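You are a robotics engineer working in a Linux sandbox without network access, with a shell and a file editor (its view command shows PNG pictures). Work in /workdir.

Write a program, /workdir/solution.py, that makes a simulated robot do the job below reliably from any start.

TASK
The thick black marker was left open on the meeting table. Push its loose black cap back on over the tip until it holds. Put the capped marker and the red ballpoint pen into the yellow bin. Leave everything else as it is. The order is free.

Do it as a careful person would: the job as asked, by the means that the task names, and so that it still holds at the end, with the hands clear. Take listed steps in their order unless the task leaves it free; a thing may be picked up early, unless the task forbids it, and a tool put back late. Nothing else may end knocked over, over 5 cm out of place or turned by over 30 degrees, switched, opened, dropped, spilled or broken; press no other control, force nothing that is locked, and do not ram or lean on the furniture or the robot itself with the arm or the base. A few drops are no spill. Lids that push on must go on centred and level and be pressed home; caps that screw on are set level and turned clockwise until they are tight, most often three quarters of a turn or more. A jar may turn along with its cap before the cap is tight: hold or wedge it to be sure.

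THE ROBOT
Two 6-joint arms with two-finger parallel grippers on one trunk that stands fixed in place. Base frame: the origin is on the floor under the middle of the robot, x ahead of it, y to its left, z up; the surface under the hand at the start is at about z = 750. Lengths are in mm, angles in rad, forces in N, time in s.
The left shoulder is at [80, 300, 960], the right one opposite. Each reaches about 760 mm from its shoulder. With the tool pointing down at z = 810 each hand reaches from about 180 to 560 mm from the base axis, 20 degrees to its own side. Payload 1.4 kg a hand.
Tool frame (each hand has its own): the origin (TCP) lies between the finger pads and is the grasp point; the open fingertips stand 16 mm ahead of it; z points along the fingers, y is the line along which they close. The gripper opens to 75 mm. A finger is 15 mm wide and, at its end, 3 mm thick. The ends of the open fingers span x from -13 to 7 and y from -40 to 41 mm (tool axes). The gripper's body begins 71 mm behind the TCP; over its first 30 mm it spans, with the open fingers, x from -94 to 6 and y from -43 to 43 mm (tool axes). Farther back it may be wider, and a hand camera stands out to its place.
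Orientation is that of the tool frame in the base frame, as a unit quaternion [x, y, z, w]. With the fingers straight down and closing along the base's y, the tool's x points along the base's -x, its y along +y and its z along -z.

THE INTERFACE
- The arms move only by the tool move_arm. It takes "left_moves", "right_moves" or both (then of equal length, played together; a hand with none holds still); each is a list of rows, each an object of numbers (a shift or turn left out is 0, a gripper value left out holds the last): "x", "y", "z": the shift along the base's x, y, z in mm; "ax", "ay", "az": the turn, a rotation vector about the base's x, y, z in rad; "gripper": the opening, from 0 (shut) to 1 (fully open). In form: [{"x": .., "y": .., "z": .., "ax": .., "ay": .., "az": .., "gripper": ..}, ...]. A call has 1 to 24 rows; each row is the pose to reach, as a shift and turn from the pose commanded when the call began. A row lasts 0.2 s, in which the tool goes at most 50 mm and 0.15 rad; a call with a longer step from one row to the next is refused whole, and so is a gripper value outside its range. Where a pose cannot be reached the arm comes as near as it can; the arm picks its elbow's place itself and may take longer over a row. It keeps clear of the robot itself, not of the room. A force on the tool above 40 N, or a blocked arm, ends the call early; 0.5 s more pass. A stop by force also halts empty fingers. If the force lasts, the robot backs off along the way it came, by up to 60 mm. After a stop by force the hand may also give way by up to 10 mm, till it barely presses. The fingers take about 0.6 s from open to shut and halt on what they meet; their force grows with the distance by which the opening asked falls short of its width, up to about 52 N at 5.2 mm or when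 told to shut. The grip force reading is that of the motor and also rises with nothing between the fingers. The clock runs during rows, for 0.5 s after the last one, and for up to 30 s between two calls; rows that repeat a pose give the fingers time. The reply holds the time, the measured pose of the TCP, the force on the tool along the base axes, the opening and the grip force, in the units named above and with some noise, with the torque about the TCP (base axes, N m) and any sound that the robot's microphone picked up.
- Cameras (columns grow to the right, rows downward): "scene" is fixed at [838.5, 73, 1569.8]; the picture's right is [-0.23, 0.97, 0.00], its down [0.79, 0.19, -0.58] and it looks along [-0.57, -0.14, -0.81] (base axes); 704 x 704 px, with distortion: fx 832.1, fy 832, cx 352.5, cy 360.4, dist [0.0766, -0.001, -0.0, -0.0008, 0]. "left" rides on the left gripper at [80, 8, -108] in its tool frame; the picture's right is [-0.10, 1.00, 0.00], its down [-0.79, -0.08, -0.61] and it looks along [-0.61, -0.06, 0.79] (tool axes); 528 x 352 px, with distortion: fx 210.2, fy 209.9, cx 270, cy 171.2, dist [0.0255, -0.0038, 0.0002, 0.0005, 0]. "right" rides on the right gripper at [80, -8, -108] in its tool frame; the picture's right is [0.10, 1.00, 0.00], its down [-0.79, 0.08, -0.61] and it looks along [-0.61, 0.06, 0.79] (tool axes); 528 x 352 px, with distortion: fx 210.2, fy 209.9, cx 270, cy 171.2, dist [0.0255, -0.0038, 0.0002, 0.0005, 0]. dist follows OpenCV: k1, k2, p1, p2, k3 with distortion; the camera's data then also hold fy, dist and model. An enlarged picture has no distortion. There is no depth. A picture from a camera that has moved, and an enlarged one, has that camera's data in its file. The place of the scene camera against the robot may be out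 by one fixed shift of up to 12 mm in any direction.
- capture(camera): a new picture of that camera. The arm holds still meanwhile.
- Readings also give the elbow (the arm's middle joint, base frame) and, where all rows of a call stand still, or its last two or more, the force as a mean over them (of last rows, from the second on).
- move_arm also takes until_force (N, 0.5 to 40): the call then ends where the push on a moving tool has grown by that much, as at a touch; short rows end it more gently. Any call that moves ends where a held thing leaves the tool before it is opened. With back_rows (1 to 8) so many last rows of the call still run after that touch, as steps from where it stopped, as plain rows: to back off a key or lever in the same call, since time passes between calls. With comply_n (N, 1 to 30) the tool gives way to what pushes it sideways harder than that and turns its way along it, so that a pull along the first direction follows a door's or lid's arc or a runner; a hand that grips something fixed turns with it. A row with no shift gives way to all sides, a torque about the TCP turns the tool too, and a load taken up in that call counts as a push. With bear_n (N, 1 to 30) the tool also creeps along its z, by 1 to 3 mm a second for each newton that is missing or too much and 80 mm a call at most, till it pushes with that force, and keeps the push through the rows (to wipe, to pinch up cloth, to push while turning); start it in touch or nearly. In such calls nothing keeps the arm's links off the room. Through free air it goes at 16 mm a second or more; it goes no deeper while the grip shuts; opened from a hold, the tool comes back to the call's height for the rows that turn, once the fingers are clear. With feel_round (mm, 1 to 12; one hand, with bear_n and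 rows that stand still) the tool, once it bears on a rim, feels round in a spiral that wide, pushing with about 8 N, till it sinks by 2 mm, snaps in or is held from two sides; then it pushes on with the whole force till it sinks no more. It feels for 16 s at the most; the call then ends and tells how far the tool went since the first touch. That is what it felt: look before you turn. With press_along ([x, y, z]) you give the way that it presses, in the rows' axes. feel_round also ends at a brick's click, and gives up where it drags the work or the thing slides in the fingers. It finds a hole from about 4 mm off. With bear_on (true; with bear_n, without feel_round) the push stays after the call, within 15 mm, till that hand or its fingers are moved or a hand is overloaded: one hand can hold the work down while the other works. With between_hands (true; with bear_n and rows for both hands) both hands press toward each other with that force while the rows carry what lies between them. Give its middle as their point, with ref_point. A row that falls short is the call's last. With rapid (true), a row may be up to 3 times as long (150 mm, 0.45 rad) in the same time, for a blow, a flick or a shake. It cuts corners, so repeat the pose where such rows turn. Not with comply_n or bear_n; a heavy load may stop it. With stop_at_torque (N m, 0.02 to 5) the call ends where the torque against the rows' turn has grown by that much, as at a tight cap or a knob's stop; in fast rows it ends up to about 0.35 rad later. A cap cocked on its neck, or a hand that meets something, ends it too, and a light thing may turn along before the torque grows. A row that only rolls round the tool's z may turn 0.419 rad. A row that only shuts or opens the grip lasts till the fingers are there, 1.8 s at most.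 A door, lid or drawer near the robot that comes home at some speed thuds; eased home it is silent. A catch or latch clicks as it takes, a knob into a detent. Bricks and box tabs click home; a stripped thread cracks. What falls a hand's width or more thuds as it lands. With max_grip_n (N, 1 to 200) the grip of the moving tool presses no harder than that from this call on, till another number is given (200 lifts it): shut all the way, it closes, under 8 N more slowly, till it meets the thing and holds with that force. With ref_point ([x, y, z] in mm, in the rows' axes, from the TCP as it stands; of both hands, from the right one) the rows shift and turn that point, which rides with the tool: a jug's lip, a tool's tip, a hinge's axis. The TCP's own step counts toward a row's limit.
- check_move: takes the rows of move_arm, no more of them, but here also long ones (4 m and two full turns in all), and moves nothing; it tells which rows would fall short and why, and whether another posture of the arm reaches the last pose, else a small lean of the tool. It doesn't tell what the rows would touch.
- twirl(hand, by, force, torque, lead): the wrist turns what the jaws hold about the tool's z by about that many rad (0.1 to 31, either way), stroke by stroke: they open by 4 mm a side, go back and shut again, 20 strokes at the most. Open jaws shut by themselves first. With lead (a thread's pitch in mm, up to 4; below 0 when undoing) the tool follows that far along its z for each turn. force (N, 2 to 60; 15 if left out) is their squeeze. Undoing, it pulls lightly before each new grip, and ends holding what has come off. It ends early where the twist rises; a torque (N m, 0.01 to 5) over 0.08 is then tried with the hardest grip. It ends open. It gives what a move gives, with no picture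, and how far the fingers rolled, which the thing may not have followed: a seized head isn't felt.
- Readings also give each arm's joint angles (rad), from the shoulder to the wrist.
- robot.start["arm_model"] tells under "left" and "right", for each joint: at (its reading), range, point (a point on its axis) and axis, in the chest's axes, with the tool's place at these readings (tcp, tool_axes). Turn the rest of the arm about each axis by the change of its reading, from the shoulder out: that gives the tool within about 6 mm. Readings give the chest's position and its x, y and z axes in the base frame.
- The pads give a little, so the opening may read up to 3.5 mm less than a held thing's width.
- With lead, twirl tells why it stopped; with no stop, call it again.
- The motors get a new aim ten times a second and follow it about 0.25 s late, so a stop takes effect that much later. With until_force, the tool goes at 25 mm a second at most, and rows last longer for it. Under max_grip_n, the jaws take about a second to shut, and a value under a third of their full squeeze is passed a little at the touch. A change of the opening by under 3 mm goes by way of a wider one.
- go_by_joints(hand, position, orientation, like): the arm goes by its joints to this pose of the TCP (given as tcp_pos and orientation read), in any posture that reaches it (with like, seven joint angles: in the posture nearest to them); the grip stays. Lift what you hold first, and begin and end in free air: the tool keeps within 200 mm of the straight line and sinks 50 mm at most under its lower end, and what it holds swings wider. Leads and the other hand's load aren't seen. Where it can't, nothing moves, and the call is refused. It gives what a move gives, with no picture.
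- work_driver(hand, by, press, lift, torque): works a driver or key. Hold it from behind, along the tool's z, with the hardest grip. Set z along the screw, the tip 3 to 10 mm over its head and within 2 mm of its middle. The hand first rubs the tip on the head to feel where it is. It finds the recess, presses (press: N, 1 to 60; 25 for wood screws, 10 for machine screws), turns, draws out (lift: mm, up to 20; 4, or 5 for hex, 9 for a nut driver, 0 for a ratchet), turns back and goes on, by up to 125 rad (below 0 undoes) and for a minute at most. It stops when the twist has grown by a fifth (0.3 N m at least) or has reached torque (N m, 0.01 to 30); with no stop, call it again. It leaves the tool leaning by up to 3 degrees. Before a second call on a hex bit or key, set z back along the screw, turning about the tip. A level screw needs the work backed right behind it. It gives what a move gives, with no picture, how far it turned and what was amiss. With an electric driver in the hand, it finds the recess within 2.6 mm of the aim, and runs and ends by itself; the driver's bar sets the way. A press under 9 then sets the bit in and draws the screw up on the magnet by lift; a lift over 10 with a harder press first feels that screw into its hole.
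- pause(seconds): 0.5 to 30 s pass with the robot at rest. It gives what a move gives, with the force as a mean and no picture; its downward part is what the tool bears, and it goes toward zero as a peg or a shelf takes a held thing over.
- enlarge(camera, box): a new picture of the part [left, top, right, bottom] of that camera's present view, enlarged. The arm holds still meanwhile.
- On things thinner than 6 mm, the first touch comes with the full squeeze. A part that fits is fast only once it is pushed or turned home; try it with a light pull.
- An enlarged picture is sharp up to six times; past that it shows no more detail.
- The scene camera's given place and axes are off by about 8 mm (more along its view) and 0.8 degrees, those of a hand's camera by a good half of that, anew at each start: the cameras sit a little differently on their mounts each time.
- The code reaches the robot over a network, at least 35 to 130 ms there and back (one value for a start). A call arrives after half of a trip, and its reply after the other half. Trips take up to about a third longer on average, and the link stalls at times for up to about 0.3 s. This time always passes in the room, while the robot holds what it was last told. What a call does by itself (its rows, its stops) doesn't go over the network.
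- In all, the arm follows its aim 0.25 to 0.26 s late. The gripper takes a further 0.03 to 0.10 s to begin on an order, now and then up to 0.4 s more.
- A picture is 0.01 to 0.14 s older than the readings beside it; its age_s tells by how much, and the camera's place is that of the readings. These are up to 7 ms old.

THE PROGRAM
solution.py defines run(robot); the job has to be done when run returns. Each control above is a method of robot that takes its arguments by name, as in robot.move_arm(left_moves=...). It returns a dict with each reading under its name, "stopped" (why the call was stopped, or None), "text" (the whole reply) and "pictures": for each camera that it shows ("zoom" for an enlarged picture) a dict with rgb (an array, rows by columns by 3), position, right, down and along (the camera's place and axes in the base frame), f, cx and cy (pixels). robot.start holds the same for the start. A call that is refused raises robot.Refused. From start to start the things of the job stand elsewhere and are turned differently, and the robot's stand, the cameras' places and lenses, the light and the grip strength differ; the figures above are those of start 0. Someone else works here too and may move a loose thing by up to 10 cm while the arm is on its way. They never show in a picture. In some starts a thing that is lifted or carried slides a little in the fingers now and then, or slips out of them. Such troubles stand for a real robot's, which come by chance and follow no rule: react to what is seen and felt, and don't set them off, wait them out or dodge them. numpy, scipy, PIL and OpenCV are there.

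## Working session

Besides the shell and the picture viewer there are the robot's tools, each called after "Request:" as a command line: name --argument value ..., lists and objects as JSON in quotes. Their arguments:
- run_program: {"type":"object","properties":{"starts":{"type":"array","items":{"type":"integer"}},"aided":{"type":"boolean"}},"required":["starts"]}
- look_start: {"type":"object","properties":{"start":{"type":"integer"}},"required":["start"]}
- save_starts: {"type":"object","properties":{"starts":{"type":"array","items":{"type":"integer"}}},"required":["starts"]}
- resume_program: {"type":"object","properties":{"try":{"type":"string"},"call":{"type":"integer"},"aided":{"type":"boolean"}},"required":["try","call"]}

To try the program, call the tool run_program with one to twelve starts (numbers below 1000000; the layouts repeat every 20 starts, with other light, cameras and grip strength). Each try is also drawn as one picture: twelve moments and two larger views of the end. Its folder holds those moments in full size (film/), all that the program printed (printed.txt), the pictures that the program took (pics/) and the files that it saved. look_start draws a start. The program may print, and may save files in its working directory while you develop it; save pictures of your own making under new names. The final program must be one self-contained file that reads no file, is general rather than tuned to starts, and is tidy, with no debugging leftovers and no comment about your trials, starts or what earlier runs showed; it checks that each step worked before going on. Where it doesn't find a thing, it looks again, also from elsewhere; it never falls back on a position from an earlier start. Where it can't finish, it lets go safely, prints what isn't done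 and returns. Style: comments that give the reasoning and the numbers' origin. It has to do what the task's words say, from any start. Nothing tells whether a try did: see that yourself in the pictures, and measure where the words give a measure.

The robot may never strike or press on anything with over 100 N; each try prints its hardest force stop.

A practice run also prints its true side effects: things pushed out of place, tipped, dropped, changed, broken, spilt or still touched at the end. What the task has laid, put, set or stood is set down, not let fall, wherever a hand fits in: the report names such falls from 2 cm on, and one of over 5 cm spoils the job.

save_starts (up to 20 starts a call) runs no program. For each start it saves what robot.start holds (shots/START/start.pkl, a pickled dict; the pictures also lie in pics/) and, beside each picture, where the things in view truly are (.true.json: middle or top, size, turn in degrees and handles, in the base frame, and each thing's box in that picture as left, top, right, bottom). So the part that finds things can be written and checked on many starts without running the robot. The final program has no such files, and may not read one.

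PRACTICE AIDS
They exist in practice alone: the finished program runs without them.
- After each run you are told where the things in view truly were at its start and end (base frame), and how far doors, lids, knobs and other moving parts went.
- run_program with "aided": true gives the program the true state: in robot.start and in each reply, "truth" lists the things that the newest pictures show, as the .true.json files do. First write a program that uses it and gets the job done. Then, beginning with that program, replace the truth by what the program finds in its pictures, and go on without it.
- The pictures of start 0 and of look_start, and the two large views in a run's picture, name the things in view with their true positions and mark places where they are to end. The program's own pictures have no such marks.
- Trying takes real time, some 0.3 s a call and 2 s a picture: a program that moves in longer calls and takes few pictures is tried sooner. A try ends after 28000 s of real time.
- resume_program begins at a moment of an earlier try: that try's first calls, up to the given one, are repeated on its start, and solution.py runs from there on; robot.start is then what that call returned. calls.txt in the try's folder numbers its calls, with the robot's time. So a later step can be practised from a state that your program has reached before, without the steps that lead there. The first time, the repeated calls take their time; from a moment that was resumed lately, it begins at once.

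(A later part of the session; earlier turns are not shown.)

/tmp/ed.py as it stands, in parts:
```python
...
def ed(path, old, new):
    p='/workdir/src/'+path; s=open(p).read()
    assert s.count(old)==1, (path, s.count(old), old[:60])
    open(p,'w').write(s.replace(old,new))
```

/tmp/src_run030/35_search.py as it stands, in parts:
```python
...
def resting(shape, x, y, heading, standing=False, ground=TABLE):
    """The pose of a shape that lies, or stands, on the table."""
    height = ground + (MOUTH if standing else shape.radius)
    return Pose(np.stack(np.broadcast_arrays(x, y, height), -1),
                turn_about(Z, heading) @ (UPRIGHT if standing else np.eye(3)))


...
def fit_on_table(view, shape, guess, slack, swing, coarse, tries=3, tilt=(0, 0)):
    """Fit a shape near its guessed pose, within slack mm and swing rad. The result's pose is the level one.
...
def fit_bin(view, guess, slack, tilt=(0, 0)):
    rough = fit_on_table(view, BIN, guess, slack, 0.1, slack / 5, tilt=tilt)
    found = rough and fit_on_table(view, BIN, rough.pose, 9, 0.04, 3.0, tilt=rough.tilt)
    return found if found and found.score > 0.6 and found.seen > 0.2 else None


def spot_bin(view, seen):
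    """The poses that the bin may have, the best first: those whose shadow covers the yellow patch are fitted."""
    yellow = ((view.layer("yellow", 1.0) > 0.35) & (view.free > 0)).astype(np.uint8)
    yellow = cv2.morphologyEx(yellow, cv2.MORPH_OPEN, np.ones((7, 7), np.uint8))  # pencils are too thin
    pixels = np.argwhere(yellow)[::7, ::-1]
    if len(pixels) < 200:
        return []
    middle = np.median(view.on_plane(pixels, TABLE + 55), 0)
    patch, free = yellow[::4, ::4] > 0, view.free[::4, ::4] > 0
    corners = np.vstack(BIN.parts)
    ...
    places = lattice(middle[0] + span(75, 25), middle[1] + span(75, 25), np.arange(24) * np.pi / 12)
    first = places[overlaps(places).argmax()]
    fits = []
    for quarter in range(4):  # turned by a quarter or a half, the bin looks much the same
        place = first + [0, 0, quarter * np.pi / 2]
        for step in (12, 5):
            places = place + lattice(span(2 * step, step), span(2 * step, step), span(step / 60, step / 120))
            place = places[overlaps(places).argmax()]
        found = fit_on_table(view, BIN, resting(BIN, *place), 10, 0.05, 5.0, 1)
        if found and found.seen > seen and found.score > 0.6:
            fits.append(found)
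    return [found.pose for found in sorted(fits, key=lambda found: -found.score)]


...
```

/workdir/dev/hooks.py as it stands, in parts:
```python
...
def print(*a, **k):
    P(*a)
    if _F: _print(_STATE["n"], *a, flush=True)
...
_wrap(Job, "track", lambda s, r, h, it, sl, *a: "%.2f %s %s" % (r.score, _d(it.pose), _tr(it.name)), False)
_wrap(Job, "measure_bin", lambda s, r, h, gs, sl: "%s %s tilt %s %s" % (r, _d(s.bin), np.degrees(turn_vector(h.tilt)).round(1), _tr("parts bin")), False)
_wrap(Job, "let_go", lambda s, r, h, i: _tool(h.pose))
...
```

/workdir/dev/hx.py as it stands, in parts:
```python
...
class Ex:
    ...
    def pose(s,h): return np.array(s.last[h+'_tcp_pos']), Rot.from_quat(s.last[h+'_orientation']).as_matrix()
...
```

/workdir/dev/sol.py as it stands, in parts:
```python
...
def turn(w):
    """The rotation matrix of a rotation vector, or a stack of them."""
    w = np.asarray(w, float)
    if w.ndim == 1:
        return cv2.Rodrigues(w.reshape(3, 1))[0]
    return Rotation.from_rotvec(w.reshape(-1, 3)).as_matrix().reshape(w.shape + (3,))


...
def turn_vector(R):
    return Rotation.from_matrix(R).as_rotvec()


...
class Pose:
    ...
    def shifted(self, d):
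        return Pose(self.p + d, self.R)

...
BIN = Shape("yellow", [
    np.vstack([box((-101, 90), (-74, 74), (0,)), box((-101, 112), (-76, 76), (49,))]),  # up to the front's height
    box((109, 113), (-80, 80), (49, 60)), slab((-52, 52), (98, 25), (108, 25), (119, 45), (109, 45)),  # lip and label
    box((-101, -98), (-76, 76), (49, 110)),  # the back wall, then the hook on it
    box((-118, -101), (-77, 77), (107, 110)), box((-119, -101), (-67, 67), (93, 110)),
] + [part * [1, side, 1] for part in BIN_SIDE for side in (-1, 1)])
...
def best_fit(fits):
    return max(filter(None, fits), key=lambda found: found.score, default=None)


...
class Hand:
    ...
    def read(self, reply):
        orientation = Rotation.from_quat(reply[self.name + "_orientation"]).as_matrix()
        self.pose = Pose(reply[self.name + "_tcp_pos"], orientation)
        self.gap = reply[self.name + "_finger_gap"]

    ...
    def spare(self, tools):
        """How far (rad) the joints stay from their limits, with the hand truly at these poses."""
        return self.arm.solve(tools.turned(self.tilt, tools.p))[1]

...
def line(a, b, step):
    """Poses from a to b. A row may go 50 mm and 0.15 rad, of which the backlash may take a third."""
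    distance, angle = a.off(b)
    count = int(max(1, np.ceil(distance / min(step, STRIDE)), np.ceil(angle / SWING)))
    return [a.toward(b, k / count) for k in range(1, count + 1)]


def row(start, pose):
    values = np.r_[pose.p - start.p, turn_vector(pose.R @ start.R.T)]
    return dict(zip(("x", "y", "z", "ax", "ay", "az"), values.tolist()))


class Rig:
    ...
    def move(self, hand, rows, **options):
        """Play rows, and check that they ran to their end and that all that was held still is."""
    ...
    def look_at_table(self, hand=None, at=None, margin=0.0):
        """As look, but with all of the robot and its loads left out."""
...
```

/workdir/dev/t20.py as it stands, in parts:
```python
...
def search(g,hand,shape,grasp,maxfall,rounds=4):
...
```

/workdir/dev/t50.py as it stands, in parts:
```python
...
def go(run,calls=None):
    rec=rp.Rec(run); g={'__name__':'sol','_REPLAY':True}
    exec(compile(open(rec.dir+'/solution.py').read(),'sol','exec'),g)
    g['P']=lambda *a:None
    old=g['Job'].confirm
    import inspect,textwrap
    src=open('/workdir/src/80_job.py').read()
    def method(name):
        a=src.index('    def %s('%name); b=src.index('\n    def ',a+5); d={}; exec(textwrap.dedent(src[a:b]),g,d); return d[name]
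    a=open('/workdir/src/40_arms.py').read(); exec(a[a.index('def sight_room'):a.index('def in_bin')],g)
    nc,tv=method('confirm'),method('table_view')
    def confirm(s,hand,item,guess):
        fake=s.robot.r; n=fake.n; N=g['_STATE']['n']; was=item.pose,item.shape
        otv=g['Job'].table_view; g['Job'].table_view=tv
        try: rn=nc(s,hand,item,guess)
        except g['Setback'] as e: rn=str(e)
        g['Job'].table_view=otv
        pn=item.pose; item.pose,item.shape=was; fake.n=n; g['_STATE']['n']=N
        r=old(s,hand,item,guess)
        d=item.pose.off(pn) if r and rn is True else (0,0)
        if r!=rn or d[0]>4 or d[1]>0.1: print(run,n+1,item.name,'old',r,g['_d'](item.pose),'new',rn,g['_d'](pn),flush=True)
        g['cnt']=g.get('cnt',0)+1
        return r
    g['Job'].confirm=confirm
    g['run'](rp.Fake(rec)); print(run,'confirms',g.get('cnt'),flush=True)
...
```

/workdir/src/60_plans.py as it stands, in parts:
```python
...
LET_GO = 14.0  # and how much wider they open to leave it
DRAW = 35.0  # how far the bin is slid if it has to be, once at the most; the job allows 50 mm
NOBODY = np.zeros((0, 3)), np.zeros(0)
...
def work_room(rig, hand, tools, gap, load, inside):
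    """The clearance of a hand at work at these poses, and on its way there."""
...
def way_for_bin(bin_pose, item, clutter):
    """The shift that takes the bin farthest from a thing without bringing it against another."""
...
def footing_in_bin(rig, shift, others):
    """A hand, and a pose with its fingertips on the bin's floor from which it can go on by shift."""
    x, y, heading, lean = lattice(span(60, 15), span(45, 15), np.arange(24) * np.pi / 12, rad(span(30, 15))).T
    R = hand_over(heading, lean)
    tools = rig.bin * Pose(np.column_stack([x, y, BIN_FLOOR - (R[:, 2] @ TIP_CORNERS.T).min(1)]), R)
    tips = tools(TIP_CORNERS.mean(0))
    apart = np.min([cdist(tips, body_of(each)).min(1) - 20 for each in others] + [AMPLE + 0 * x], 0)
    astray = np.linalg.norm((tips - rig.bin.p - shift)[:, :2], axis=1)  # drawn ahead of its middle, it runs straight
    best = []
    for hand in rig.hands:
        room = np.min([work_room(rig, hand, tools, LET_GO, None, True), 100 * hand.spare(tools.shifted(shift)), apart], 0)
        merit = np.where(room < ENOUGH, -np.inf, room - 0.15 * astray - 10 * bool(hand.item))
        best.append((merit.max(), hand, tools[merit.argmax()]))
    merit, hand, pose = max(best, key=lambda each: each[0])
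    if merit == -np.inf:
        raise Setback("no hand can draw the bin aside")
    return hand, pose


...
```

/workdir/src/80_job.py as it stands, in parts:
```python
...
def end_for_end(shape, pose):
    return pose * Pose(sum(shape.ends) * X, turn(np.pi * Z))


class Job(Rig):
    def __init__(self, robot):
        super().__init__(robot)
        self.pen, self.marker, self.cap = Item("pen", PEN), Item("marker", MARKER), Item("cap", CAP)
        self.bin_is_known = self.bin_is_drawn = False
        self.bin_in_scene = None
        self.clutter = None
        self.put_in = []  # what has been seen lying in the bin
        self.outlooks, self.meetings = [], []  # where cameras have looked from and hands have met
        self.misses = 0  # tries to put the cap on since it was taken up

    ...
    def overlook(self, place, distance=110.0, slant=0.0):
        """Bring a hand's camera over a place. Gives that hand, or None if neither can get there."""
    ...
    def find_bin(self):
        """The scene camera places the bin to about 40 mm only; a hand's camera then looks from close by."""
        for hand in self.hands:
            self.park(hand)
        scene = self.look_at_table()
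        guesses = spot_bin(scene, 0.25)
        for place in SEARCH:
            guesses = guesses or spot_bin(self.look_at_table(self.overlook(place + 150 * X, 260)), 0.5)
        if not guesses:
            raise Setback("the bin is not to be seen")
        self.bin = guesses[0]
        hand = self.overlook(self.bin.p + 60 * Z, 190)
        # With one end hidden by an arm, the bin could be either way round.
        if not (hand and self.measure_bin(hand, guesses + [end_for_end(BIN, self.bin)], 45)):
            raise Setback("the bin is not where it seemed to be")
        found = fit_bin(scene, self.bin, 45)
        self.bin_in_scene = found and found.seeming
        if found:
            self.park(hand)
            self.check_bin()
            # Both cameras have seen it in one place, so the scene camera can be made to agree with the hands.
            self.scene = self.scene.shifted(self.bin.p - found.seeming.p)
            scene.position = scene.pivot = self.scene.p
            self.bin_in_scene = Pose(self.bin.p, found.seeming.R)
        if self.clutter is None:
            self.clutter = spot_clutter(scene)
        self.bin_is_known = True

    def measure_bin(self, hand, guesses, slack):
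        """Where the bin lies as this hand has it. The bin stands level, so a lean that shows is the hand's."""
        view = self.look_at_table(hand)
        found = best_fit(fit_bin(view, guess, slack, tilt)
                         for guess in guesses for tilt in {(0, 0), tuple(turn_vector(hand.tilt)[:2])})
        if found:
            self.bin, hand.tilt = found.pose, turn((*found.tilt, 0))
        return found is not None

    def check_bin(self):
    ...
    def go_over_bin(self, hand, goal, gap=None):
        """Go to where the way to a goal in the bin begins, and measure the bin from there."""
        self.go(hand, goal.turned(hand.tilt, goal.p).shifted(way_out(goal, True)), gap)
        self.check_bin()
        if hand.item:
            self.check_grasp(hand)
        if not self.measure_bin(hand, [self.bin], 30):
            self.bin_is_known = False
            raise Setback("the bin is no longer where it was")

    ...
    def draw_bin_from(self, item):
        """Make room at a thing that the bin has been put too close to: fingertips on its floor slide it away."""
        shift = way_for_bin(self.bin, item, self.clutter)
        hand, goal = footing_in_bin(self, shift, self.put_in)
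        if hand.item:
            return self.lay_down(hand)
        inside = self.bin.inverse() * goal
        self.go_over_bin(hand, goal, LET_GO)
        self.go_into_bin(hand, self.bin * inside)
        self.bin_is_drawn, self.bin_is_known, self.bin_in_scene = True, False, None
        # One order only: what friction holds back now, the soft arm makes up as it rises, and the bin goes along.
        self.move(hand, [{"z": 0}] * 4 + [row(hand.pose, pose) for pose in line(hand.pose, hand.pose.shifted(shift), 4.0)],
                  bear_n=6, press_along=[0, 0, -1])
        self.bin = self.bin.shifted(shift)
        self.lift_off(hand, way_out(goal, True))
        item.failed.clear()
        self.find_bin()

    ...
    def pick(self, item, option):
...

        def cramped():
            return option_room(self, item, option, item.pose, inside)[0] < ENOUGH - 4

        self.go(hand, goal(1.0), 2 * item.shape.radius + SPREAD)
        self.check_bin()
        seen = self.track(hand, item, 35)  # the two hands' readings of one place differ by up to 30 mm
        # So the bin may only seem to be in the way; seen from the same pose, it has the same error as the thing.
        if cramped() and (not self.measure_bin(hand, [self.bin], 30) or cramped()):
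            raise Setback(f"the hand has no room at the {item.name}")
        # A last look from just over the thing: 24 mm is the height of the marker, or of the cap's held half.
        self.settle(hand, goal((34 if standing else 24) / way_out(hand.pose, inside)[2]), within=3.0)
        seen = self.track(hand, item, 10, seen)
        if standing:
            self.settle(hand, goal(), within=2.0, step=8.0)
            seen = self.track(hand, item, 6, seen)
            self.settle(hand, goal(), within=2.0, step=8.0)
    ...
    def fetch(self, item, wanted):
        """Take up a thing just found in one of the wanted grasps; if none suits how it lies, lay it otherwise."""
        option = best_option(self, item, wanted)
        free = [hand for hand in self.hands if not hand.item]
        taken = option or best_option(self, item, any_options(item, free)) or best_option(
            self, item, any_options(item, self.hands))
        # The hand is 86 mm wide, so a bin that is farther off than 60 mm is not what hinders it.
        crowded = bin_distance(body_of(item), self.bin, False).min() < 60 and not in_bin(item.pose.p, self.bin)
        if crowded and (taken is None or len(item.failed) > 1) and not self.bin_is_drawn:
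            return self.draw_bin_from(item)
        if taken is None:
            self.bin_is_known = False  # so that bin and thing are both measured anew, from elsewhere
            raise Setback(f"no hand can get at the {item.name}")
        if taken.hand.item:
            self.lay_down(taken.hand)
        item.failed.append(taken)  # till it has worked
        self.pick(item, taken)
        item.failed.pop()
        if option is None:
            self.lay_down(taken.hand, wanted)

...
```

```bash
cd /workdir && cat src/20_shapes.py src/70_join.py; cat dev/t52.py
```

```text
# ---------------------------------------------------------------- shapes
# Sizes (mm) are measured in enlarged pictures. Each shape is a list of convex parts.

def lathe(*profile):
    """The corners of a round convex part along x, from (x, radius) pairs."""
    a = np.arange(24) * np.pi / 12
    return np.vstack([np.column_stack([np.full(24, x), r * np.cos(a), r * np.sin(a)]) for x, r in profile])


def slab(ys, *profile):
    """The corners of a flat convex part between two values of y, from (x, z) pairs."""
    return np.array([[x, y, z] for y in ys for x, z in profile], float)


class Shape:
    def __init__(self, colour, parts, blank=(), rings=(), ends=(0, 0), radius=0.0):
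        self.colour = colour  # what sets it off from the table
        self.parts = list(parts)
        self.blank = list(blank)  # parts whose own outline cannot be relied on
        self.rings = rings  # (x, way to the bright side) of the label's borders
        self.ends, self.radius = ends, radius


# Marker: x runs from the butt (-68) to the nib (68); the barrel ends in a shoulder at x = 33.
SHOULDER, NIB = 33.0, 68.0
BARREL = [lathe((-68, 7.0), (-67, 7.7), (-50.5, 7.7)), lathe((-5.9, 8.4), (SHOULDER, 8.4))]
LABEL = dict(blank=[lathe((-50.5, 8.4), (-5.9, 8.4))], rings=((-48.8, 1), (-5.9, -1)))
POINT = [lathe((SHOULDER, 6.6), (47.5, 6.6), (56, 3.7)), lathe((56, 3.7), (60, 3.3)),
         lathe((60, 2.4), (63.5, 2.4), (NIB, 1.0))]
MARKER = Shape("black", BARREL + POINT, ends=(-68, NIB), radius=8.4, **LABEL)
MARKER_FRONT = Shape("black", BARREL[1:] + POINT, LABEL["blank"], ends=(0, NIB), radius=8.4)
# Cap: x runs from the closed end (-21) to the mouth (21).
MOUTH = 21.0
CAP_BODY = lathe((-21, 7.6), (-19, 8.5), (-16, 9), (MOUTH, 9))
CAP = Shape("black", [CAP_BODY], ends=(-21, MOUTH), radius=9.0)
# Lying, it rolls till its thin clip meets the table on one side or the other.
CLIP = slab((8, 12), (-17, -8), (14, -8), (14, -3), (-17, -3))
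LYING_CAPS = [CAP] + [Shape("black", [CAP_BODY, CLIP * [1, side, 1]], ends=CAP.ends, radius=9.0) for side in (-1, 1)]
# Standing, it often mirrors the lamp in its flat top, and then the dark part ends at that disc.
SHINY_CAP = Shape("black", [lathe((-19.5, 8.5), (-16, 9), (MOUTH, 9))], blank=[lathe((-21.5, 9.3), (-19, 9.3))],
                  rings=((-20.3, -1),), ends=CAP.ends, radius=9.0)
# Seated, the cap's mouth rests on the shoulder.
CAPPED = Shape("black", BARREL + [CAP_BODY * [-1, 1, 1] + (SHOULDER + MOUTH) * X],
               ends=(-68, SHOULDER + 2 * MOUTH), radius=8.4, **LABEL)
# Pen: x runs from the button to the tip.
PEN = Shape("red", [lathe((-65, 4.6), (13, 5.0), (47, 5.2), (65, 1.8)), lathe((-74, 2.8), (-65, 2.8))],
            ends=(-74, 65), radius=5.0)
# Bin: x runs toward its low front, z up from the table.
BIN_FLOOR = 6.0
BIN_SIDE = [slab((73, 76), (-101, 49), (-101, 95), (81, 95), (112, 49)),  # a wall and the two runs of its rim
            slab((73, 80), (-102, 95), (-102, 110), (79, 110), (81, 95)),
            slab((73, 80), (81, 95), (79, 110), (113, 60), (113, 49))]
BIN = Shape("yellow", [
    np.vstack([box((-101, 90), (-74, 74), (0,)), box((-101, 112), (-76, 76), (49,))]),  # up to the front's height
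    box((109, 113), (-80, 80), (49, 60)), slab((-52, 52), (98, 25), (108, 25), (119, 45), (109, 45)),  # lip and label
    box((-101, -98), (-76, 76), (49, 110)),  # the back wall, then the hook on it
    box((-118, -101), (-77, 77), (107, 110)), box((-119, -101), (-67, 67), (93, 110)),
] + [part * [1, side, 1] for part in BIN_SIDE for side in (-1, 1)])
# What may hide its floor: the walls, each with the way that its outside faces.
BIN_WALLS = [(-X, box((-107, -101), (-80, 80), (0, 110))), (X, slab((-80, 80), (88, 0), (115, 47), (113, 60)))]
BIN_WALLS += [(side * Y, slab((74 * side, 80 * side), (-107, 0), (-107, 110), (79, 110), (113, 60), (90, 0)))
              for side in (-1, 1)]

# The hand, in tool axes. A finger's y is counted outward from its pad.
FINGER_EDGE = np.array([[4.8, 16.1, -29.9], [5.1, 7.8, -10.4], [5.3, 3.0, 15.8], [5.9, 1.8, 16.0],
                        [4.5, 0, 16.9], [-8.1, 0, 15.8], [-31.8, 0, -18.6]])  # as its own camera sees it
FINGER = [np.vstack([FINGER_EDGE[1:6], [[-9, 3, 16], [5, 0, -10.4], [-26, 0, -10.4], [-26, 4, -10.4]]]),
          np.array([[5, 0, -10.4], [5.1, 7.8, -10.4], [-26, 0, -10.4], [-26, 4, -10.4], [5, 0, -71],
                    [5, 30, -60], [5, 30, -71], [-70, 0, -50], [-94, 0, -62], [-94, 12, -71]])]
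PAD = np.array([-2.0, 0, 8])  # where the pads hold a lying thing
TIP_CORNERS = box((-9, 5), (0,), (16,))
PALM = [box((-94, 7), (-46, 46), (-92, -62)), box((-100, -12), (-34, 34), (-230, -92))]
CAMERA_AT = {"left": np.array([80, 8, -108.0]), "right": np.array([80, -8, -108.0])}
CAMERA_AXES = {"left": [[-0.0978, 0.9952, 0], [-0.7870, -0.0773, -0.6121], [-0.6092, -0.0599, 0.7908]],
               "right": [[0.0978, 0.9952, 0], [-0.7870, 0.0773, -0.6121], [-0.6092, 0.0599, 0.7908]]}


def finger_points(points, gap, side):
    return (points + Y * gap / 2) * [1, side, 1]


def hand_parts(gap):
    return [finger_points(part, gap, side) for part in FINGER for side in (-1, 1)] + PALM


# ---------------------------------------------------------------- putting the cap on

def point_of(item, pose):
    """The nib or the mouth."""
    return pose(item.shape.ends[1] * X)


class Joining:
    """One hand holds the marker still, the other brings the cap.

    The cap goes on only within about 4 mm and 5 degrees, and the hands' readings are worse than that.
    So the readings serve only to carry on from what the two hands' cameras have seen.
    """

    def __init__(self, rig, holder, capper):
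        self.rig, self.holder, self.capper = rig, holder, capper
        self.offset = Pose()  # how the cap lies, as the holder has it, against its own hand's reading
        self.ahead = 0.0  # how far the orders have run ahead of the cap: the soft arms make it a push
        self.blocked = False  # whether the nib has met something at the cap's end

    @property
    def cap(self):
        return self.capper.held * self.offset

    @property
    def way(self):
        """The direction of the push, as the mean of both readings."""
        return unit(self.capper.held.axis - self.holder.held.axis)

    def errors(self):
        """The gap from nib to mouth, the cap's miss to the side, and the turn that would line it up."""
        marker, cap = self.holder.held, self.cap
        apart = cap(MOUTH * X) - marker(NIB * X)
        return apart @ marker.axis, across(apart, marker.axis), turn_onto(cap.axis, -marker.axis)

    def aim(self, gap):
        now, aside, R = self.errors()
        return self.capper.pose.turned(R, self.capper.held(MOUTH * X)).shifted((now - gap) * self.way - aside)

    def expected(self, hand):
        """The other hand's part, where this hand's camera should see it."""
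        return self.cap if hand is self.holder else self.capper.held * self.cap.inverse() * self.holder.held

    def look(self, hand, slack):
        other = self.rig.other(hand).item
        front = self.expected(hand)(np.outer(other.shape.ends[1] - np.array([0, 50]), X))
        view = self.rig.look(hand, np.vstack([hand.pose(PAD), front]), 12 + slack)
        if self.errors()[0] > 0:
            self.rig.refit_grasp(hand, view)
        view.hide([hand.held(part) for part in hand.item.shape.parts + hand.item.shape.blank], 0.5)
        return view

    def locate(self, hand, view, shape, slack):
        """Find the other hand's part, of this shape, within slack mm.

        Gives the normal of the plane through camera and own part, and the shift and lean for the cap
        that would make things lie as seen.
        """
        other, guess = self.rig.other(hand), self.expected(hand)
        point = point_of(other.item, guess)
        # Black fingers on black plastic leave no outline, and where they lie on it is 3 mm unsure.
        fingers = [other.grasp.inverse()((part[:, None] + box((-3, 3), (-1, 1), (-3, 3))).reshape(-1, 3))
                   for part in hand_parts(other.gap)[:4]]
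        shape = Shape(shape.colour, shape.parts, shape.blank + fingers, shape.rings, shape.ends, shape.radius)
        normal, lean = unit(np.cross(hand.held.axis, hand.held.p - view.position)), min(slack, 12) / 90
        found = fit_in_air(view, shape, guess, normal, point, (slack, slack, slack, lean, lean), 1.0 + slack / 10)
        if found is None or found.score < 0.65 or found.seen < 0.15:
            return None
        shift = (point_of(other.item, found.pose) - point) * (1 if hand is self.holder else -1)
        return normal, shift, found.pose.axis - guess.axis

    def correct(self, shift, lean):
        cap = self.cap
        cap = cap.turned(turn_onto(cap.axis, unit(cap.axis + lean)), cap(MOUTH * X)).shifted(shift)
        self.offset = self.capper.held.inverse() * cap

    def sight(self):
        """A first look from afar, by the capper's camera alone: the readings may be 40 mm out."""
        found = self.locate(self.capper, self.look(self.capper, 46), MARKER_FRONT, 46)
        if found is None:
            raise Setback("the marker is not to be seen from the cap")
        self.correct(found[1], np.zeros(3))

    def measure(self, slack):
        """Look with both cameras. Tells whether each has seen the other hand's part."""
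        views = {hand: self.look(hand, slack) for hand in (self.holder, self.capper)}
        normals = []
        # The long marker is the easier to find, and that tells the holder's camera how far off the cap is.
        for hand, shape in ((self.capper, MARKER if slack < 10 else MARKER_FRONT), (self.holder, CAP)):
            found = self.locate(hand, views[hand], shape, slack)
            if found is None:
                return False
            # Each camera is exact across its plane; the holder's also sees the gap from the side.
            normal, shift, lean = found
            normals.append(normal)
            known = np.array(normals + [self.way])
            wanted = np.zeros((len(known), 2))
            wanted[-2] = normal @ shift, normal @ lean
            if hand is self.holder and self.errors()[0] > 0:
                wanted[-1, 0] = self.way @ shift
            self.correct(*np.linalg.lstsq(known, wanted, rcond=0.1)[0].T)
        return True

    def line_up(self):
        """Close in by steps, till the cap stands 5 mm before the nib, within 1.5 mm and 2 degrees."""
        self.sight()
        self.rig.settle(self.capper, self.aim(18), within=3.0)
        slack, gap, blind = 14.0, 18.0, 0
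        for _ in range(9):
            seen = self.measure(slack)
            now, aside, R = self.errors()
            miss, angle = np.linalg.norm(aside), np.linalg.norm(turn_vector(R))
            if seen and now < 8 and miss < 1.5 and angle < rad(2):
                return
            blind += not seen
            if blind > 2:
                raise Setback("the cameras do not make out nib and cap")
            slack = 5.0 if seen else slack + 9
            gap = 5.0 if seen and (miss < 6 or gap == 5) else 10.0
            self.rig.settle(self.capper, self.aim(gap), within=1.0, step=6.0)
        raise Setback("the cap does not come into line")

    def advance(self, distance):
        before, tool = self.errors()[0], self.capper.pose
        poses = line(tool, tool.shifted(distance * self.way), 3.0)
        self.rig.move(self.capper, [row(tool, pose) for pose in poses + poses[-1:]])
        self.ahead += distance - (before - self.errors()[0])

    def rock(self):
        """Free a cap that has jammed askew: tilt it all round about its mouth, under the push."""
        tool, mouth = self.capper.pose, self.capper.held(MOUTH * X)
        frame = pose_along(mouth, self.way, Z).R
        turns = [turn(frame @ (0, np.cos(a), np.sin(a)) * rad(6)) for a in np.arange(13) * np.pi / 6]
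        self.rig.move(self.capper, [row(tool, tool.turned(R, mouth)) for R in turns] + [row(tool, tool)] * 2)

    def push_home(self):
        """Push till the cap snaps on. That takes about 5 N, and the arms give about 1 N for each mm."""
        self.rig.heard = ""
        for gap in (-6, -17):  # the nib's cone is narrower than the mouth, so there is still play to steer in
            self.rig.settle(self.capper, self.aim(gap), within=2.0, step=4.0, tries=2)
            self.blocked = self.errors()[0] > gap + 6
            if self.blocked:
                raise Setback("the nib does not enter the cap")
        if self.measure(3.0):
            self.rig.send(self.capper, [self.aim(-20)], 3.0)
        while "snap" not in self.rig.heard and self.ahead < 26:
            self.advance(6.0)
        if "snap" not in self.rig.heard:
            self.rock()
        return "snap" in self.rig.heard

    def holds(self):
        """Take the push back and pull lightly: the cap comes off only at about 9 N."""
        self.rig.heard, before = "", self.errors()[0]
        self.advance(-self.ahead - 6)
        # The arms' give shows as 3 to 4 mm in the readings; a loose cap would follow twice as far.
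        return "pop" not in self.rig.heard and self.errors()[0] - before < 6

    def withdraw(self, gap):
        self.rig.send(self.capper, [self.capper.pose.shifted(-(gap + max(self.ahead, 0)) * self.way)], 10.0)
import sys,pickle,numpy as np
from rp import *
run=sys.argv[1]; a,b=int(sys.argv[2]),int(sys.argv[3])
log=pickle.load(open(rundir(run)+'/rec.pkl','rb'))
for n in range(a,b+1):
    name,kw,r=log[n]
    h='left' if 'left_moves' in kw else 'right' if 'right_moves' in kw else None
    tb=[t for t in r.get('truth') or [] if t['name']=='parts bin']
    s=''
    if h:
        L=kw[h+'_moves'][-1]
        s='%s rows %d last [%5.1f %5.1f %5.1f] %s -> %s F %s'%(h,len(kw[h+'_moves']),L.get('x',0),L.get('y',0),L.get('z',0),'bear' if 'bear_n' in kw else '    ',r[h+'_tcp_pos'],r[h+'_contact_force'])
    print(n,name,s,tb[0]['centre'] if tb else '')
```

```bash
cd /workdir && cat dev/t54.py; grep -n -B14 -A3 "measure_bin True" runs/033_start10/log.txt | sed -n '1,200p' | grep -n -A16 -B3 "^[0-9]*[-:] *5[0-9] " | head -70
```

```text
from dv import *
from rp import Rec
rec=Rec('032_start2')
class R: pass
r=R(); r.start=rec.reply(0); g=Rig(r); g.bin=resting(BIN,567,-110,rad(88))
h=g.hands[1]; h.read(rec.log[3][2]); p0=h.pose
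print('start',p0.p, np.degrees(heading_of(p0.axis)), np.degrees(np.arccos(-p0.R[2,2])))
for w in rec.log[5][1]['right_moves']:
    T=Pose(p0.p+[w['x'],w['y'],w['z']],turn([w['ax'],w['ay'],w['az']])@p0.R)
    c,rr,sp=h.balls(T,75,None); print(T.p.round(),'%.0f'%(bin_distance(c,g.bin,False)-rr).min(),end=' | ')
print(); print(rec.log[5][2]['text'][:900])
61-62- 44   82.3 lift_off right [ -4. -36. 135.]
62-63- 49   88.8    !! move_arm None ["right hand out of reach, approached as far as the arm can: row 7 (row 7: the arm can't take that pose from this posture; short by 9.0 mm and 0.0 rad)"]
63---
64:67- 51   94.3         fit_on_table yellow (0, 0) 0.89/0.95 [573.1 -1.3 751.7] hd-4 el0 v [ 7.9  1.1  1.7 -1.  -0.1  0.6]
65:68- 51   94.3         fit_on_table yellow (0, 0) 0.08/0.97 [563.5 0.8 750.2] hd103 el0 v [-1.6 -8.7  0.2 -3.1 -0.1  0. ]
66:69- 51   94.3         fit_on_table yellow (0, 0) 0.57/0.91 [567.8 -3.0 752.9] hd175 el0 v [ 9.7 -0.6  2.9  1.4  0.1  0.2]
67:70- 51   94.3         fit_on_table yellow (0, 0) 0.13/1.00 [580.3 -13.8 749.9] hd-102 el0 v [13.2 -2.4 -0.1  4.   0.  -0.1]
68:71- 51   94.3 overlook [573.  -1. 812.] 190.0
69:72- 53  104.6   -> travel right [371.9 50.7 1013.1] hd-14 lean41 off 2.3
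70:73- 54  104.6         fit_on_table yellow (0, 0) 0.84/0.84 [570.6 -4.0 750.9] hd-6 el0 v [-2.5 -2.7 -0.8 -2.2  3.2  2. ]
71:74- 54  104.6         fit_on_table yellow (0, 0) 0.82/0.86 [571.7 -3.6 751.3] hd-6 el0 v [ 1.1  0.4  0.4 -0.1  3.1  2.3]
72:75- 54  104.6         fit_on_table yellow (0, 0) 0.81/0.88 [572.5 0.7 749.5] hd-6 el0 v [-0.6  2.  -2.2 -2.2  1.6  2.4]
73:76- 54  104.6         fit_on_table yellow (0, 0) 0.81/0.88 [572.5 0.1 749.6] hd-6 el0 v [-0.  -0.6  0.  -0.   1.8  2.4]
74:77- 54  104.6         fit_on_table yellow (0, 0) 0.87/0.68 [573.1 -4.9 750.0] hd173 el0 v [ 0.1 -3.6 -1.7 -2.2  3.4  1.5]
75:78- 54  104.6         fit_on_table yellow (0, 0) 0.87/0.68 [573.6 -4.9 750.0] hd173 el0 v [ 0.5  0.   0.1 -0.   3.4  1.7]
76:79- 54  104.6         fit_on_table yellow (0, 0) 0.88/0.69 [576.9 2.6 748.8] hd173 el0 v [ 3.8  3.9 -2.9 -2.2  0.8  2.5]
77:80- 54  104.6         fit_on_table yellow (0, 0) 0.88/0.68 [577.0 2.5 748.5] hd173 el0 v [ 0.1 -0.2 -0.3 -0.   0.9  2.5]
78:81: 54  104.6   -> measure_bin True [577.0 2.5 748.5] hd173 el0 tilt [0.9 2.5 0. ] TRUE [573.0, 3.0, 805.0] yaw -5.0 tilt 0
79:82- 54  104.6         fit_on_table yellow (0, 0) 0.57/0.91 [569.4 -3.3 751.9] hd175 el0 v [-7.6 -5.8  3.5  2.2  0.1  0.4]
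80:83- 54  104.6         fit_on_table yellow (0, 0) 0.57/0.91 [569.5 -3.3 752.3] hd175 el0 v [ 0.1 -0.   0.4  0.   0.1  0.4]
81:84- 54  104.6   -> find_bin [577.0 2.5 748.5] hd173 el0 TRUE [573.0, 3.0, 805.0] yaw -5.0 tilt 0
82---
83-101- 63  124.1         fit_on_table yellow (0, 0) 0.89/0.95 [572.9 -1.2 751.8] hd-4 el0 v [12.1  1.1  1.8 -1.  -0.1  0.6]
84-102- 63  124.1         fit_on_table yellow (0, 0) 0.11/0.87 [592.6 20.6 749.8] hd100 el0 v [14.8 10.9 -0.2 -3.   0.1 -0.2]
85-103- 63  124.1         fit_on_table yellow (0, 0) 0.57/0.91 [567.8 -3.0 752.8] hd175 el0 v [ 9.  -0.7  2.8  1.4  0.1  0.3]
86-104- 63  124.1         fit_on_table yellow (0, 0) 0.13/1.00 [582.5 -14.1 750.1] hd-102 el0 v [ 9.7 -2.8  0.1  4.2  0.  -0.1]
87-105- 63  124.1 overlook [573.  -1. 812.] 190.0
88-106- 65  131.5   -> travel left [518.3 200.6 1013.5] hd-74 lean42 off 0.6
89-107- 66  131.5         fit_on_table yellow (0, 0) 0.94/0.71 [560.0 2.6 752.7] hd-6 el0 v [-12.8   3.8   0.9  -2.4   0.3  -7.9]
90-108- 66  131.5         fit_on_table yellow (0, 0) 0.94/0.70 [559.0 0.6 753.2] hd-6 el0 v [-1.  -2.   0.5  0.2  0.7 -8.2]
91-109- 66  131.5         fit_on_table yellow (0, 0) 0.90/0.70 [564.8 7.7 752.9] hd-7 el0 v [-8.1  8.9  1.1 -3.  -0.6 -6.6]
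92-110- 66  131.5         fit_on_table yellow (0, 0) 0.92/0.71 [561.0 3.8 752.8] hd-6 el0 v [-3.8 -3.9 -0.1  0.6  0.1 -7.7]
93-111- 66  131.5         fit_on_table yellow (0, 0) 0.58/0.69 [552.2 9.9 751.9] hd172 el0 v [-20.7  11.1   0.1  -3.6  -0.8  -6.5]
94-112- 66  131.5         fit_on_table yellow (0, 0) 0.57/0.69 [550.4 9.2 751.6] hd172 el0 v [-1.7 -0.7 -0.3  0.  -0.6 -6.9]
95-113- 66  131.5         fit_on_table yellow (0, 0) 0.60/0.68 [577.7 25.4 752.9] hd170 el0 v [ 4.9 26.6  1.1 -4.7 -4.  -0.3]
96-114- 66  131.5         fit_on_table yellow (0, 0) 0.60/0.68 [578.0 30.3 753.3] hd170 el0 v [ 0.2  4.9  0.4 -0.2 -5.1 -0.4]
97-115: 66  131.5   -> measure_bin True [559.0 0.6 753.2] hd-6 el0 tilt [ 0.7 -8.2  0. ] TRUE [573.0, 3.0, 805.0] yaw -5.0 tilt 0
```

```bash
cd /workdir && cat > dev/t55.py <<'EOF'
import glob,re,numpy as np
rows=[]
for f in sorted(glob.glob('/workdir/runs/*/log.txt')):
    run=f.split('/')[3]
    if int(run[:3])<15: continue
    L=open(f).read().splitlines()
    for i,l in enumerate(L):
        if re.search(r'overlook \[.*\] 190',l):
            sc=[];j=i-1
            while j>=0 and 'fit_on_table yellow' in L[j] and len(sc)<4:
                m=re.search(r'\) ([\d.]+)/([\d.]+) \[.*?\] hd(-?\d+)',L[j]); j-=1
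                if m: sc.append(tuple(map(float,m.groups())))
            hd=[];j=i+1
            while j<len(L) and 'measure_bin' not in L[j] and j<i+40:
                m=re.search(r'yellow \(0, 0\) ([\d.]+)/([\d.]+) \[.*?\] hd(-?\d+)',L[j]); j+=1
                if m: hd.append(tuple(map(float,m.groups())))
            if j>=len(L) or 'measure_bin True' not in L[j] or not sc: continue
            got=float(re.search(r'hd(-?\d+)',L[j]).group(1))
            m=re.search(r'yaw (-?[\d.]+)',L[j]); tr=float(m.group(1)) if m else None
            ref=tr if tr is not None else got
            def best(fs,h):
                c=[x for x in fs if abs((x[2]-h+180)%360-180)<25]
                return max(c) if c else (0,0,0)
            rows.append((run,L[i].split()[0],tr is not None,abs((got-ref+180)%360-180)<30,best(sc,ref),best(sc,ref+180),best(hd,ref),best(hd,ref+180)))
print(len(rows))
d=np.array([[r[4][0]-r[5][0],r[6][0]-r[7][0]] for r in rows])
for r,x in sorted(zip(rows,d.tolist()),key=lambda a:min(a[1]))[:32]:
    print(r[0],r[1],'aided' if r[2] else '     ','ok ' if r[3] else 'BAD','scene %.2f/%.2f vs %.2f/%.2f | hand %.2f/%.2f vs %.2f/%.2f'%(*r[4][:2],*r[5][:2],*r[6][:2],*r[7][:2]),' sum %.2f'%sum(x))
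print(np.sort(d.sum(1))[:10])
EOF
python dev/t55.py
```

```text
244
033_start10 51 aided BAD scene 0.89/0.95 vs 0.57/0.91 | hand 0.84/0.84 vs 0.88/0.69  sum 0.28
033_start57 23 aided ok  scene 0.92/0.69 vs 0.95/0.62 | hand 0.91/0.69 vs 0.72/0.72  sum 0.16
029_start57 16 aided BAD scene 0.94/1.00 vs 0.45/1.00 | hand 0.75/0.67 vs 0.76/0.71  sum 0.48
033_start37 97 aided ok  scene 0.91/0.65 vs 0.92/0.56 | hand 0.95/0.75 vs 0.67/1.00  sum 0.27
033_start57 74 aided ok  scene 0.96/0.67 vs 0.97/0.60 | hand 0.93/0.65 vs 0.71/0.78  sum 0.21
033_start30 1 aided ok  scene 0.91/1.00 vs 0.55/1.00 | hand 0.86/0.87 vs 0.86/0.69  sum 0.36
033_start30 50 aided BAD scene 0.91/1.00 vs 0.55/1.00 | hand 0.85/0.78 vs 0.85/0.67  sum 0.36
025_start129 1       ok  scene 0.82/0.64 vs 0.81/0.69 | hand 0.73/0.48 vs 0.00/0.00  sum 0.74
028_start18 18 aided ok  scene 0.81/1.00 vs 0.51/1.00 | hand 0.97/0.63 vs 0.96/0.63  sum 0.31
033_start37 72 aided ok  scene 0.95/0.62 vs 0.94/0.53 | hand 0.94/0.74 vs 0.67/0.70  sum 0.28
033_start57 48 aided ok  scene 0.90/0.78 vs 0.89/0.66 | hand 0.93/0.56 vs 0.80/0.58  sum 0.14
032_start37 1 aided ok  scene 0.93/0.81 vs 0.78/0.66 | hand 0.87/0.75 vs 0.85/0.74  sum 0.17
033_start37 1 aided ok  scene 0.94/0.81 vs 0.78/0.66 | hand 0.86/0.75 vs 0.84/0.75  sum 0.18
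033_start57 100 aided ok  scene 0.98/0.65 vs 0.96/0.60 | hand 0.94/0.61 vs 0.84/0.65  sum 0.12
029_start77 16 aided ok  scene 0.91/0.95 vs 0.53/0.96 | hand 0.84/0.62 vs 0.81/0.67  sum 0.41
025_start129 139       ok  scene 0.77/0.81 vs 0.74/0.73 | hand 0.96/0.54 vs 0.00/0.00  sum 0.99
029_start37 1 aided ok  scene 0.93/0.81 vs 0.78/0.66 | hand 0.88/0.76 vs 0.85/0.75  sum 0.18
031_start19 72 aided ok  scene 0.90/1.00 vs 0.57/1.00 | hand 0.97/0.58 vs 0.94/0.54  sum 0.36
033_start37 22 aided ok  scene 0.89/0.75 vs 0.86/0.60 | hand 0.97/0.62 vs 0.76/0.62  sum 0.24
029_start17 1 aided ok  scene 0.89/1.00 vs 0.49/1.00 | hand 0.94/0.69 vs 0.90/0.71  sum 0.44
021_start47 3 aided ok  scene 0.68/0.53 vs 0.64/0.54 | hand 0.90/0.68 vs 0.00/0.00  sum 0.94
029_start37 16 aided ok  scene 0.95/1.00 vs 0.56/1.00 | hand 0.92/0.55 vs 0.88/0.57  sum 0.43
031_start17 1 aided ok  scene 0.88/1.00 vs 0.49/1.00 | hand 0.93/0.69 vs 0.89/0.71  sum 0.43
033_start39 97 aided ok  scene 0.92/1.00 vs 0.65/1.00 | hand 0.91/0.62 vs 0.87/0.60  sum 0.31
028_start17 1 aided ok  scene 0.89/1.00 vs 0.49/1.00 | hand 0.94/0.69 vs 0.89/0.71  sum 0.45
032_start17 1 aided ok  scene 0.88/1.00 vs 0.49/1.00 | hand 0.94/0.69 vs 0.89/0.71  sum 0.44
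032_start19 88 aided ok  scene 0.92/0.99 vs 0.55/0.98 | hand 0.96/0.63 vs 0.91/0.68  sum 0.42
033_start17 1 aided ok  scene 0.88/1.00 vs 0.49/1.00 | hand 0.94/0.69 vs 0.89/0.71  sum 0.44
022_start47 3 aided ok  scene 0.68/0.53 vs 0.63/0.54 | hand 0.87/0.69 vs 0.00/0.00  sum 0.92
026_start9 1 aided ok  scene 0.90/1.00 vs 0.59/1.00 | hand 0.96/0.52 vs 0.89/0.56  sum 0.38
028_start11 16 aided ok  scene 0.88/1.00 vs 0.57/1.00 | hand 0.97/0.64 vs 0.90/0.60  sum 0.38
031_start19 27 aided ok  scene 0.89/1.00 vs 0.58/0.97 | hand 0.98/0.58 vs 0.91/0.54  sum 0.38
[0.12 0.14 0.16 0.17 0.18 0.18 0.19 0.21 0.24 0.25]
```

```bash
cd /workdir && cat /tmp/ed.py; cat > /tmp/e1.py <<'EOF'
import sys; sys.path.insert(0,'/tmp')
from ed import ed
ed('35_search.py','''    """The poses that the bin may have, the best first: those whose shadow covers the yellow patch are fitted."""''',
'''    """Poses that the bin may have, with scores, the best first: those whose shadow covers the yellow are fitted."""''')
ed('35_search.py','''        found = fit_on_table(view, BIN, resting(BIN, *place), 10, 0.05, 5.0, 1)
        if found and found.seen > seen and found.score > 0.6:
            fits.append(found)
    return [found.pose for found in sorted(fits, key=lambda found: -found.score)]
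''','''        fits.append(fit_on_table(view, BIN, resting(BIN, *place), 10, 0.05, 5.0, 1))
    best = best_fit(found for found in fits if found and found.seen > seen)
    if best is None or best.score < 0.6:
        return []
    return [(found.pose, found.score) for found in [best] + [each for each in fits if each and each is not best]
            if found.score > 0.4]
''')
ed('80_job.py','''        self.bin = guesses[0]
        hand = self.overlook(self.bin.p + 60 * Z, 190)
        # With one end hidden by an arm, the bin could be either way round.
        if not (hand and self.measure_bin(hand, guesses + [end_for_end(BIN, self.bin)], 45)):
''','''        self.bin = guesses[0][0]
        hand = self.overlook(self.bin.p + 60 * Z, 190)
        if not (hand and self.measure_bin(hand, 45, guesses)):
''')
ed('80_job.py','''    def measure_bin(self, hand, guesses, slack):
        """Where the bin lies as this hand has it. The bin stands level, so a lean that shows is the hand's."""
        view = self.look_at_table(hand)
        found = best_fit(fit_bin(view, guess, slack, tilt)
                         for guess in guesses for tilt in {(0, 0), tuple(turn_vector(hand.tilt)[:2])})
        if found:
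            self.bin, hand.tilt = found.pose, turn((*found.tilt, 0))
        return found is not None
''','''    def measure_bin(self, hand, slack=30, guesses=None):
        """Where the bin lies as this hand has it. The bin stands level, so a lean that shows is the hand's.

        Seen lengthwise, or with one end hidden, it could be either way round; so the guesses' own scores count too.
        """
        view = self.look_at_table(hand)
        fits = [(fit_bin(view, guess, slack, tilt), score) for guess, score in guesses or [(self.bin, 0.0)]
                for tilt in {(0, 0), tuple(turn_vector(hand.tilt)[:2])}]
        found = max(fits, key=lambda each: each[0].score + each[1] if each[0] else 0)[0]
        if found:
            self.bin, hand.tilt = found.pose, turn((*found.tilt, 0))
        return found is not None
''')
ed('80_job.py','''        if not self.measure_bin(hand, [self.bin], 30):
            self.bin_is_known = False''','''        if not self.measure_bin(hand):
            self.bin_is_known = False''')
ed('80_job.py','''(not self.measure_bin(hand, [self.bin], 30) or cramped())''','''(not self.measure_bin(hand) or cramped())''')
ed('60_plans.py','''DRAW = 35.0  # how far the bin is slid if it has to be, once at the most; the job allows 50 mm''',
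'''DRAW = 28.0  # how far the bin is slid if need be, once at the most; it may go 10 mm more, and the job allows 50''')
ed('80_job.py','''        self.move(hand, [{"z": 0}] * 4 + [row(hand.pose, pose) for pose in line(hand.pose, hand.pose.shifted(shift), 4.0)],
                  bear_n=6, press_along=[0, 0, -1])
''','''        rows = [row(hand.pose, pose) for pose in [hand.pose] * 4 + line(hand.pose, hand.pose.shifted(shift), 4.0)]
        self.move(hand, rows, bear_n=6, press_along=[0, 0, -1])  # at 2 N the fingertips slide on the floor
''')
EOF
python /tmp/e1.py; sed -i 's/lambda s, r, h, gs, sl: "%s %s tilt/lambda s, r, h, *a: "%s %s tilt/' dev/hooks.py; bash dev/build.sh; python dev/lint.py; grep -n "measure_bin\|spot_bin" src/*.py
```

```text
import sys
def ed(path, old, new):
    p='/workdir/src/'+path; s=open(p).read()
    assert s.count(old)==1, (path, s.count(old), old[:60])
    open(p,'w').write(s.replace(old,new))
long 1235 122         room = np.min([work_room(rig, hand, tools, LET_GO, None, True), 100 * ha
unused def run
src/35_search.py:130:def spot_bin(view, seen):
src/80_job.py:56:        guesses = spot_bin(scene, 0.25)
src/80_job.py:58:            guesses = guesses or spot_bin(self.look_at_table(self.overlook(place + 150 * X, 260)), 0.5)
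src/80_job.py:63:        if not (hand and self.measure_bin(hand, 45, guesses)):
src/80_job.py:78:    def measure_bin(self, hand, slack=30, guesses=None):
src/80_job.py:106:        if not self.measure_bin(hand):
src/80_job.py:244:        if cramped() and (not self.measure_bin(hand) or cramped()):
```

```bash
cd /workdir && cat > /tmp/e2.py <<'EOF'
import sys; sys.path.insert(0,'/tmp')
from ed import ed
ed('80_job.py','''        self.bin_is_known = self.bin_is_drawn = False
''','''        self.bin_is_known = False
        self.draws_left = 4  # tries at sliding the bin aside; once it has been slid there are no more
''')
ed('80_job.py','''        shift = way_for_bin(self.bin, item, self.clutter)
''','''        self.draws_left -= 1
        shift = way_for_bin(self.bin, item, self.clutter)
''')
ed('80_job.py','''        self.bin_is_drawn, self.bin_is_known, self.bin_in_scene = True, False, None
''','''        self.draws_left, self.bin_is_known, self.bin_in_scene = 0, False, None
''')
ed('80_job.py','''and not self.bin_is_drawn:''','''and self.draws_left:''')
ed('60_plans.py','''        room = np.min([work_room(rig, hand, tools, LET_GO, None, True), 100 * hand.spare(tools.shifted(shift)), apart], 0)
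''','''        reach = 100 * hand.spare(tools.shifted(shift))
        room = np.min([work_room(rig, hand, tools, LET_GO, None, True), reach, apart], 0)
''')
EOF
python /tmp/e2.py; bash dev/build.sh dev dev/e9.py; python dev/lint.py; grep -n bin_is_drawn src/*.py; cd dev; timeout 500 python rp.py 033_start10 new 54 2>&1 | grep -v fit_on | tail -12
```

```text
unused def run
  File "sol", line 1812, in put_away
  File "sol", line 1975, in g
  File "sol", line 1666, in find
  File "sol", line 1654, in likely_places
  File "sol", line 1636, in table_view
  File "sol", line 1040, in look_at_table
  File "sol", line 1031, in look
  File "sol", line 1944, in call
  File "/workdir/dev/rp.py", line 38, in call
    raise End(f'diverged at {s.n}: recorded {was}, asked {name}')
End: diverged at 9: recorded move_arm, asked capture
  8   21.2 END real 2 cpu 2
```

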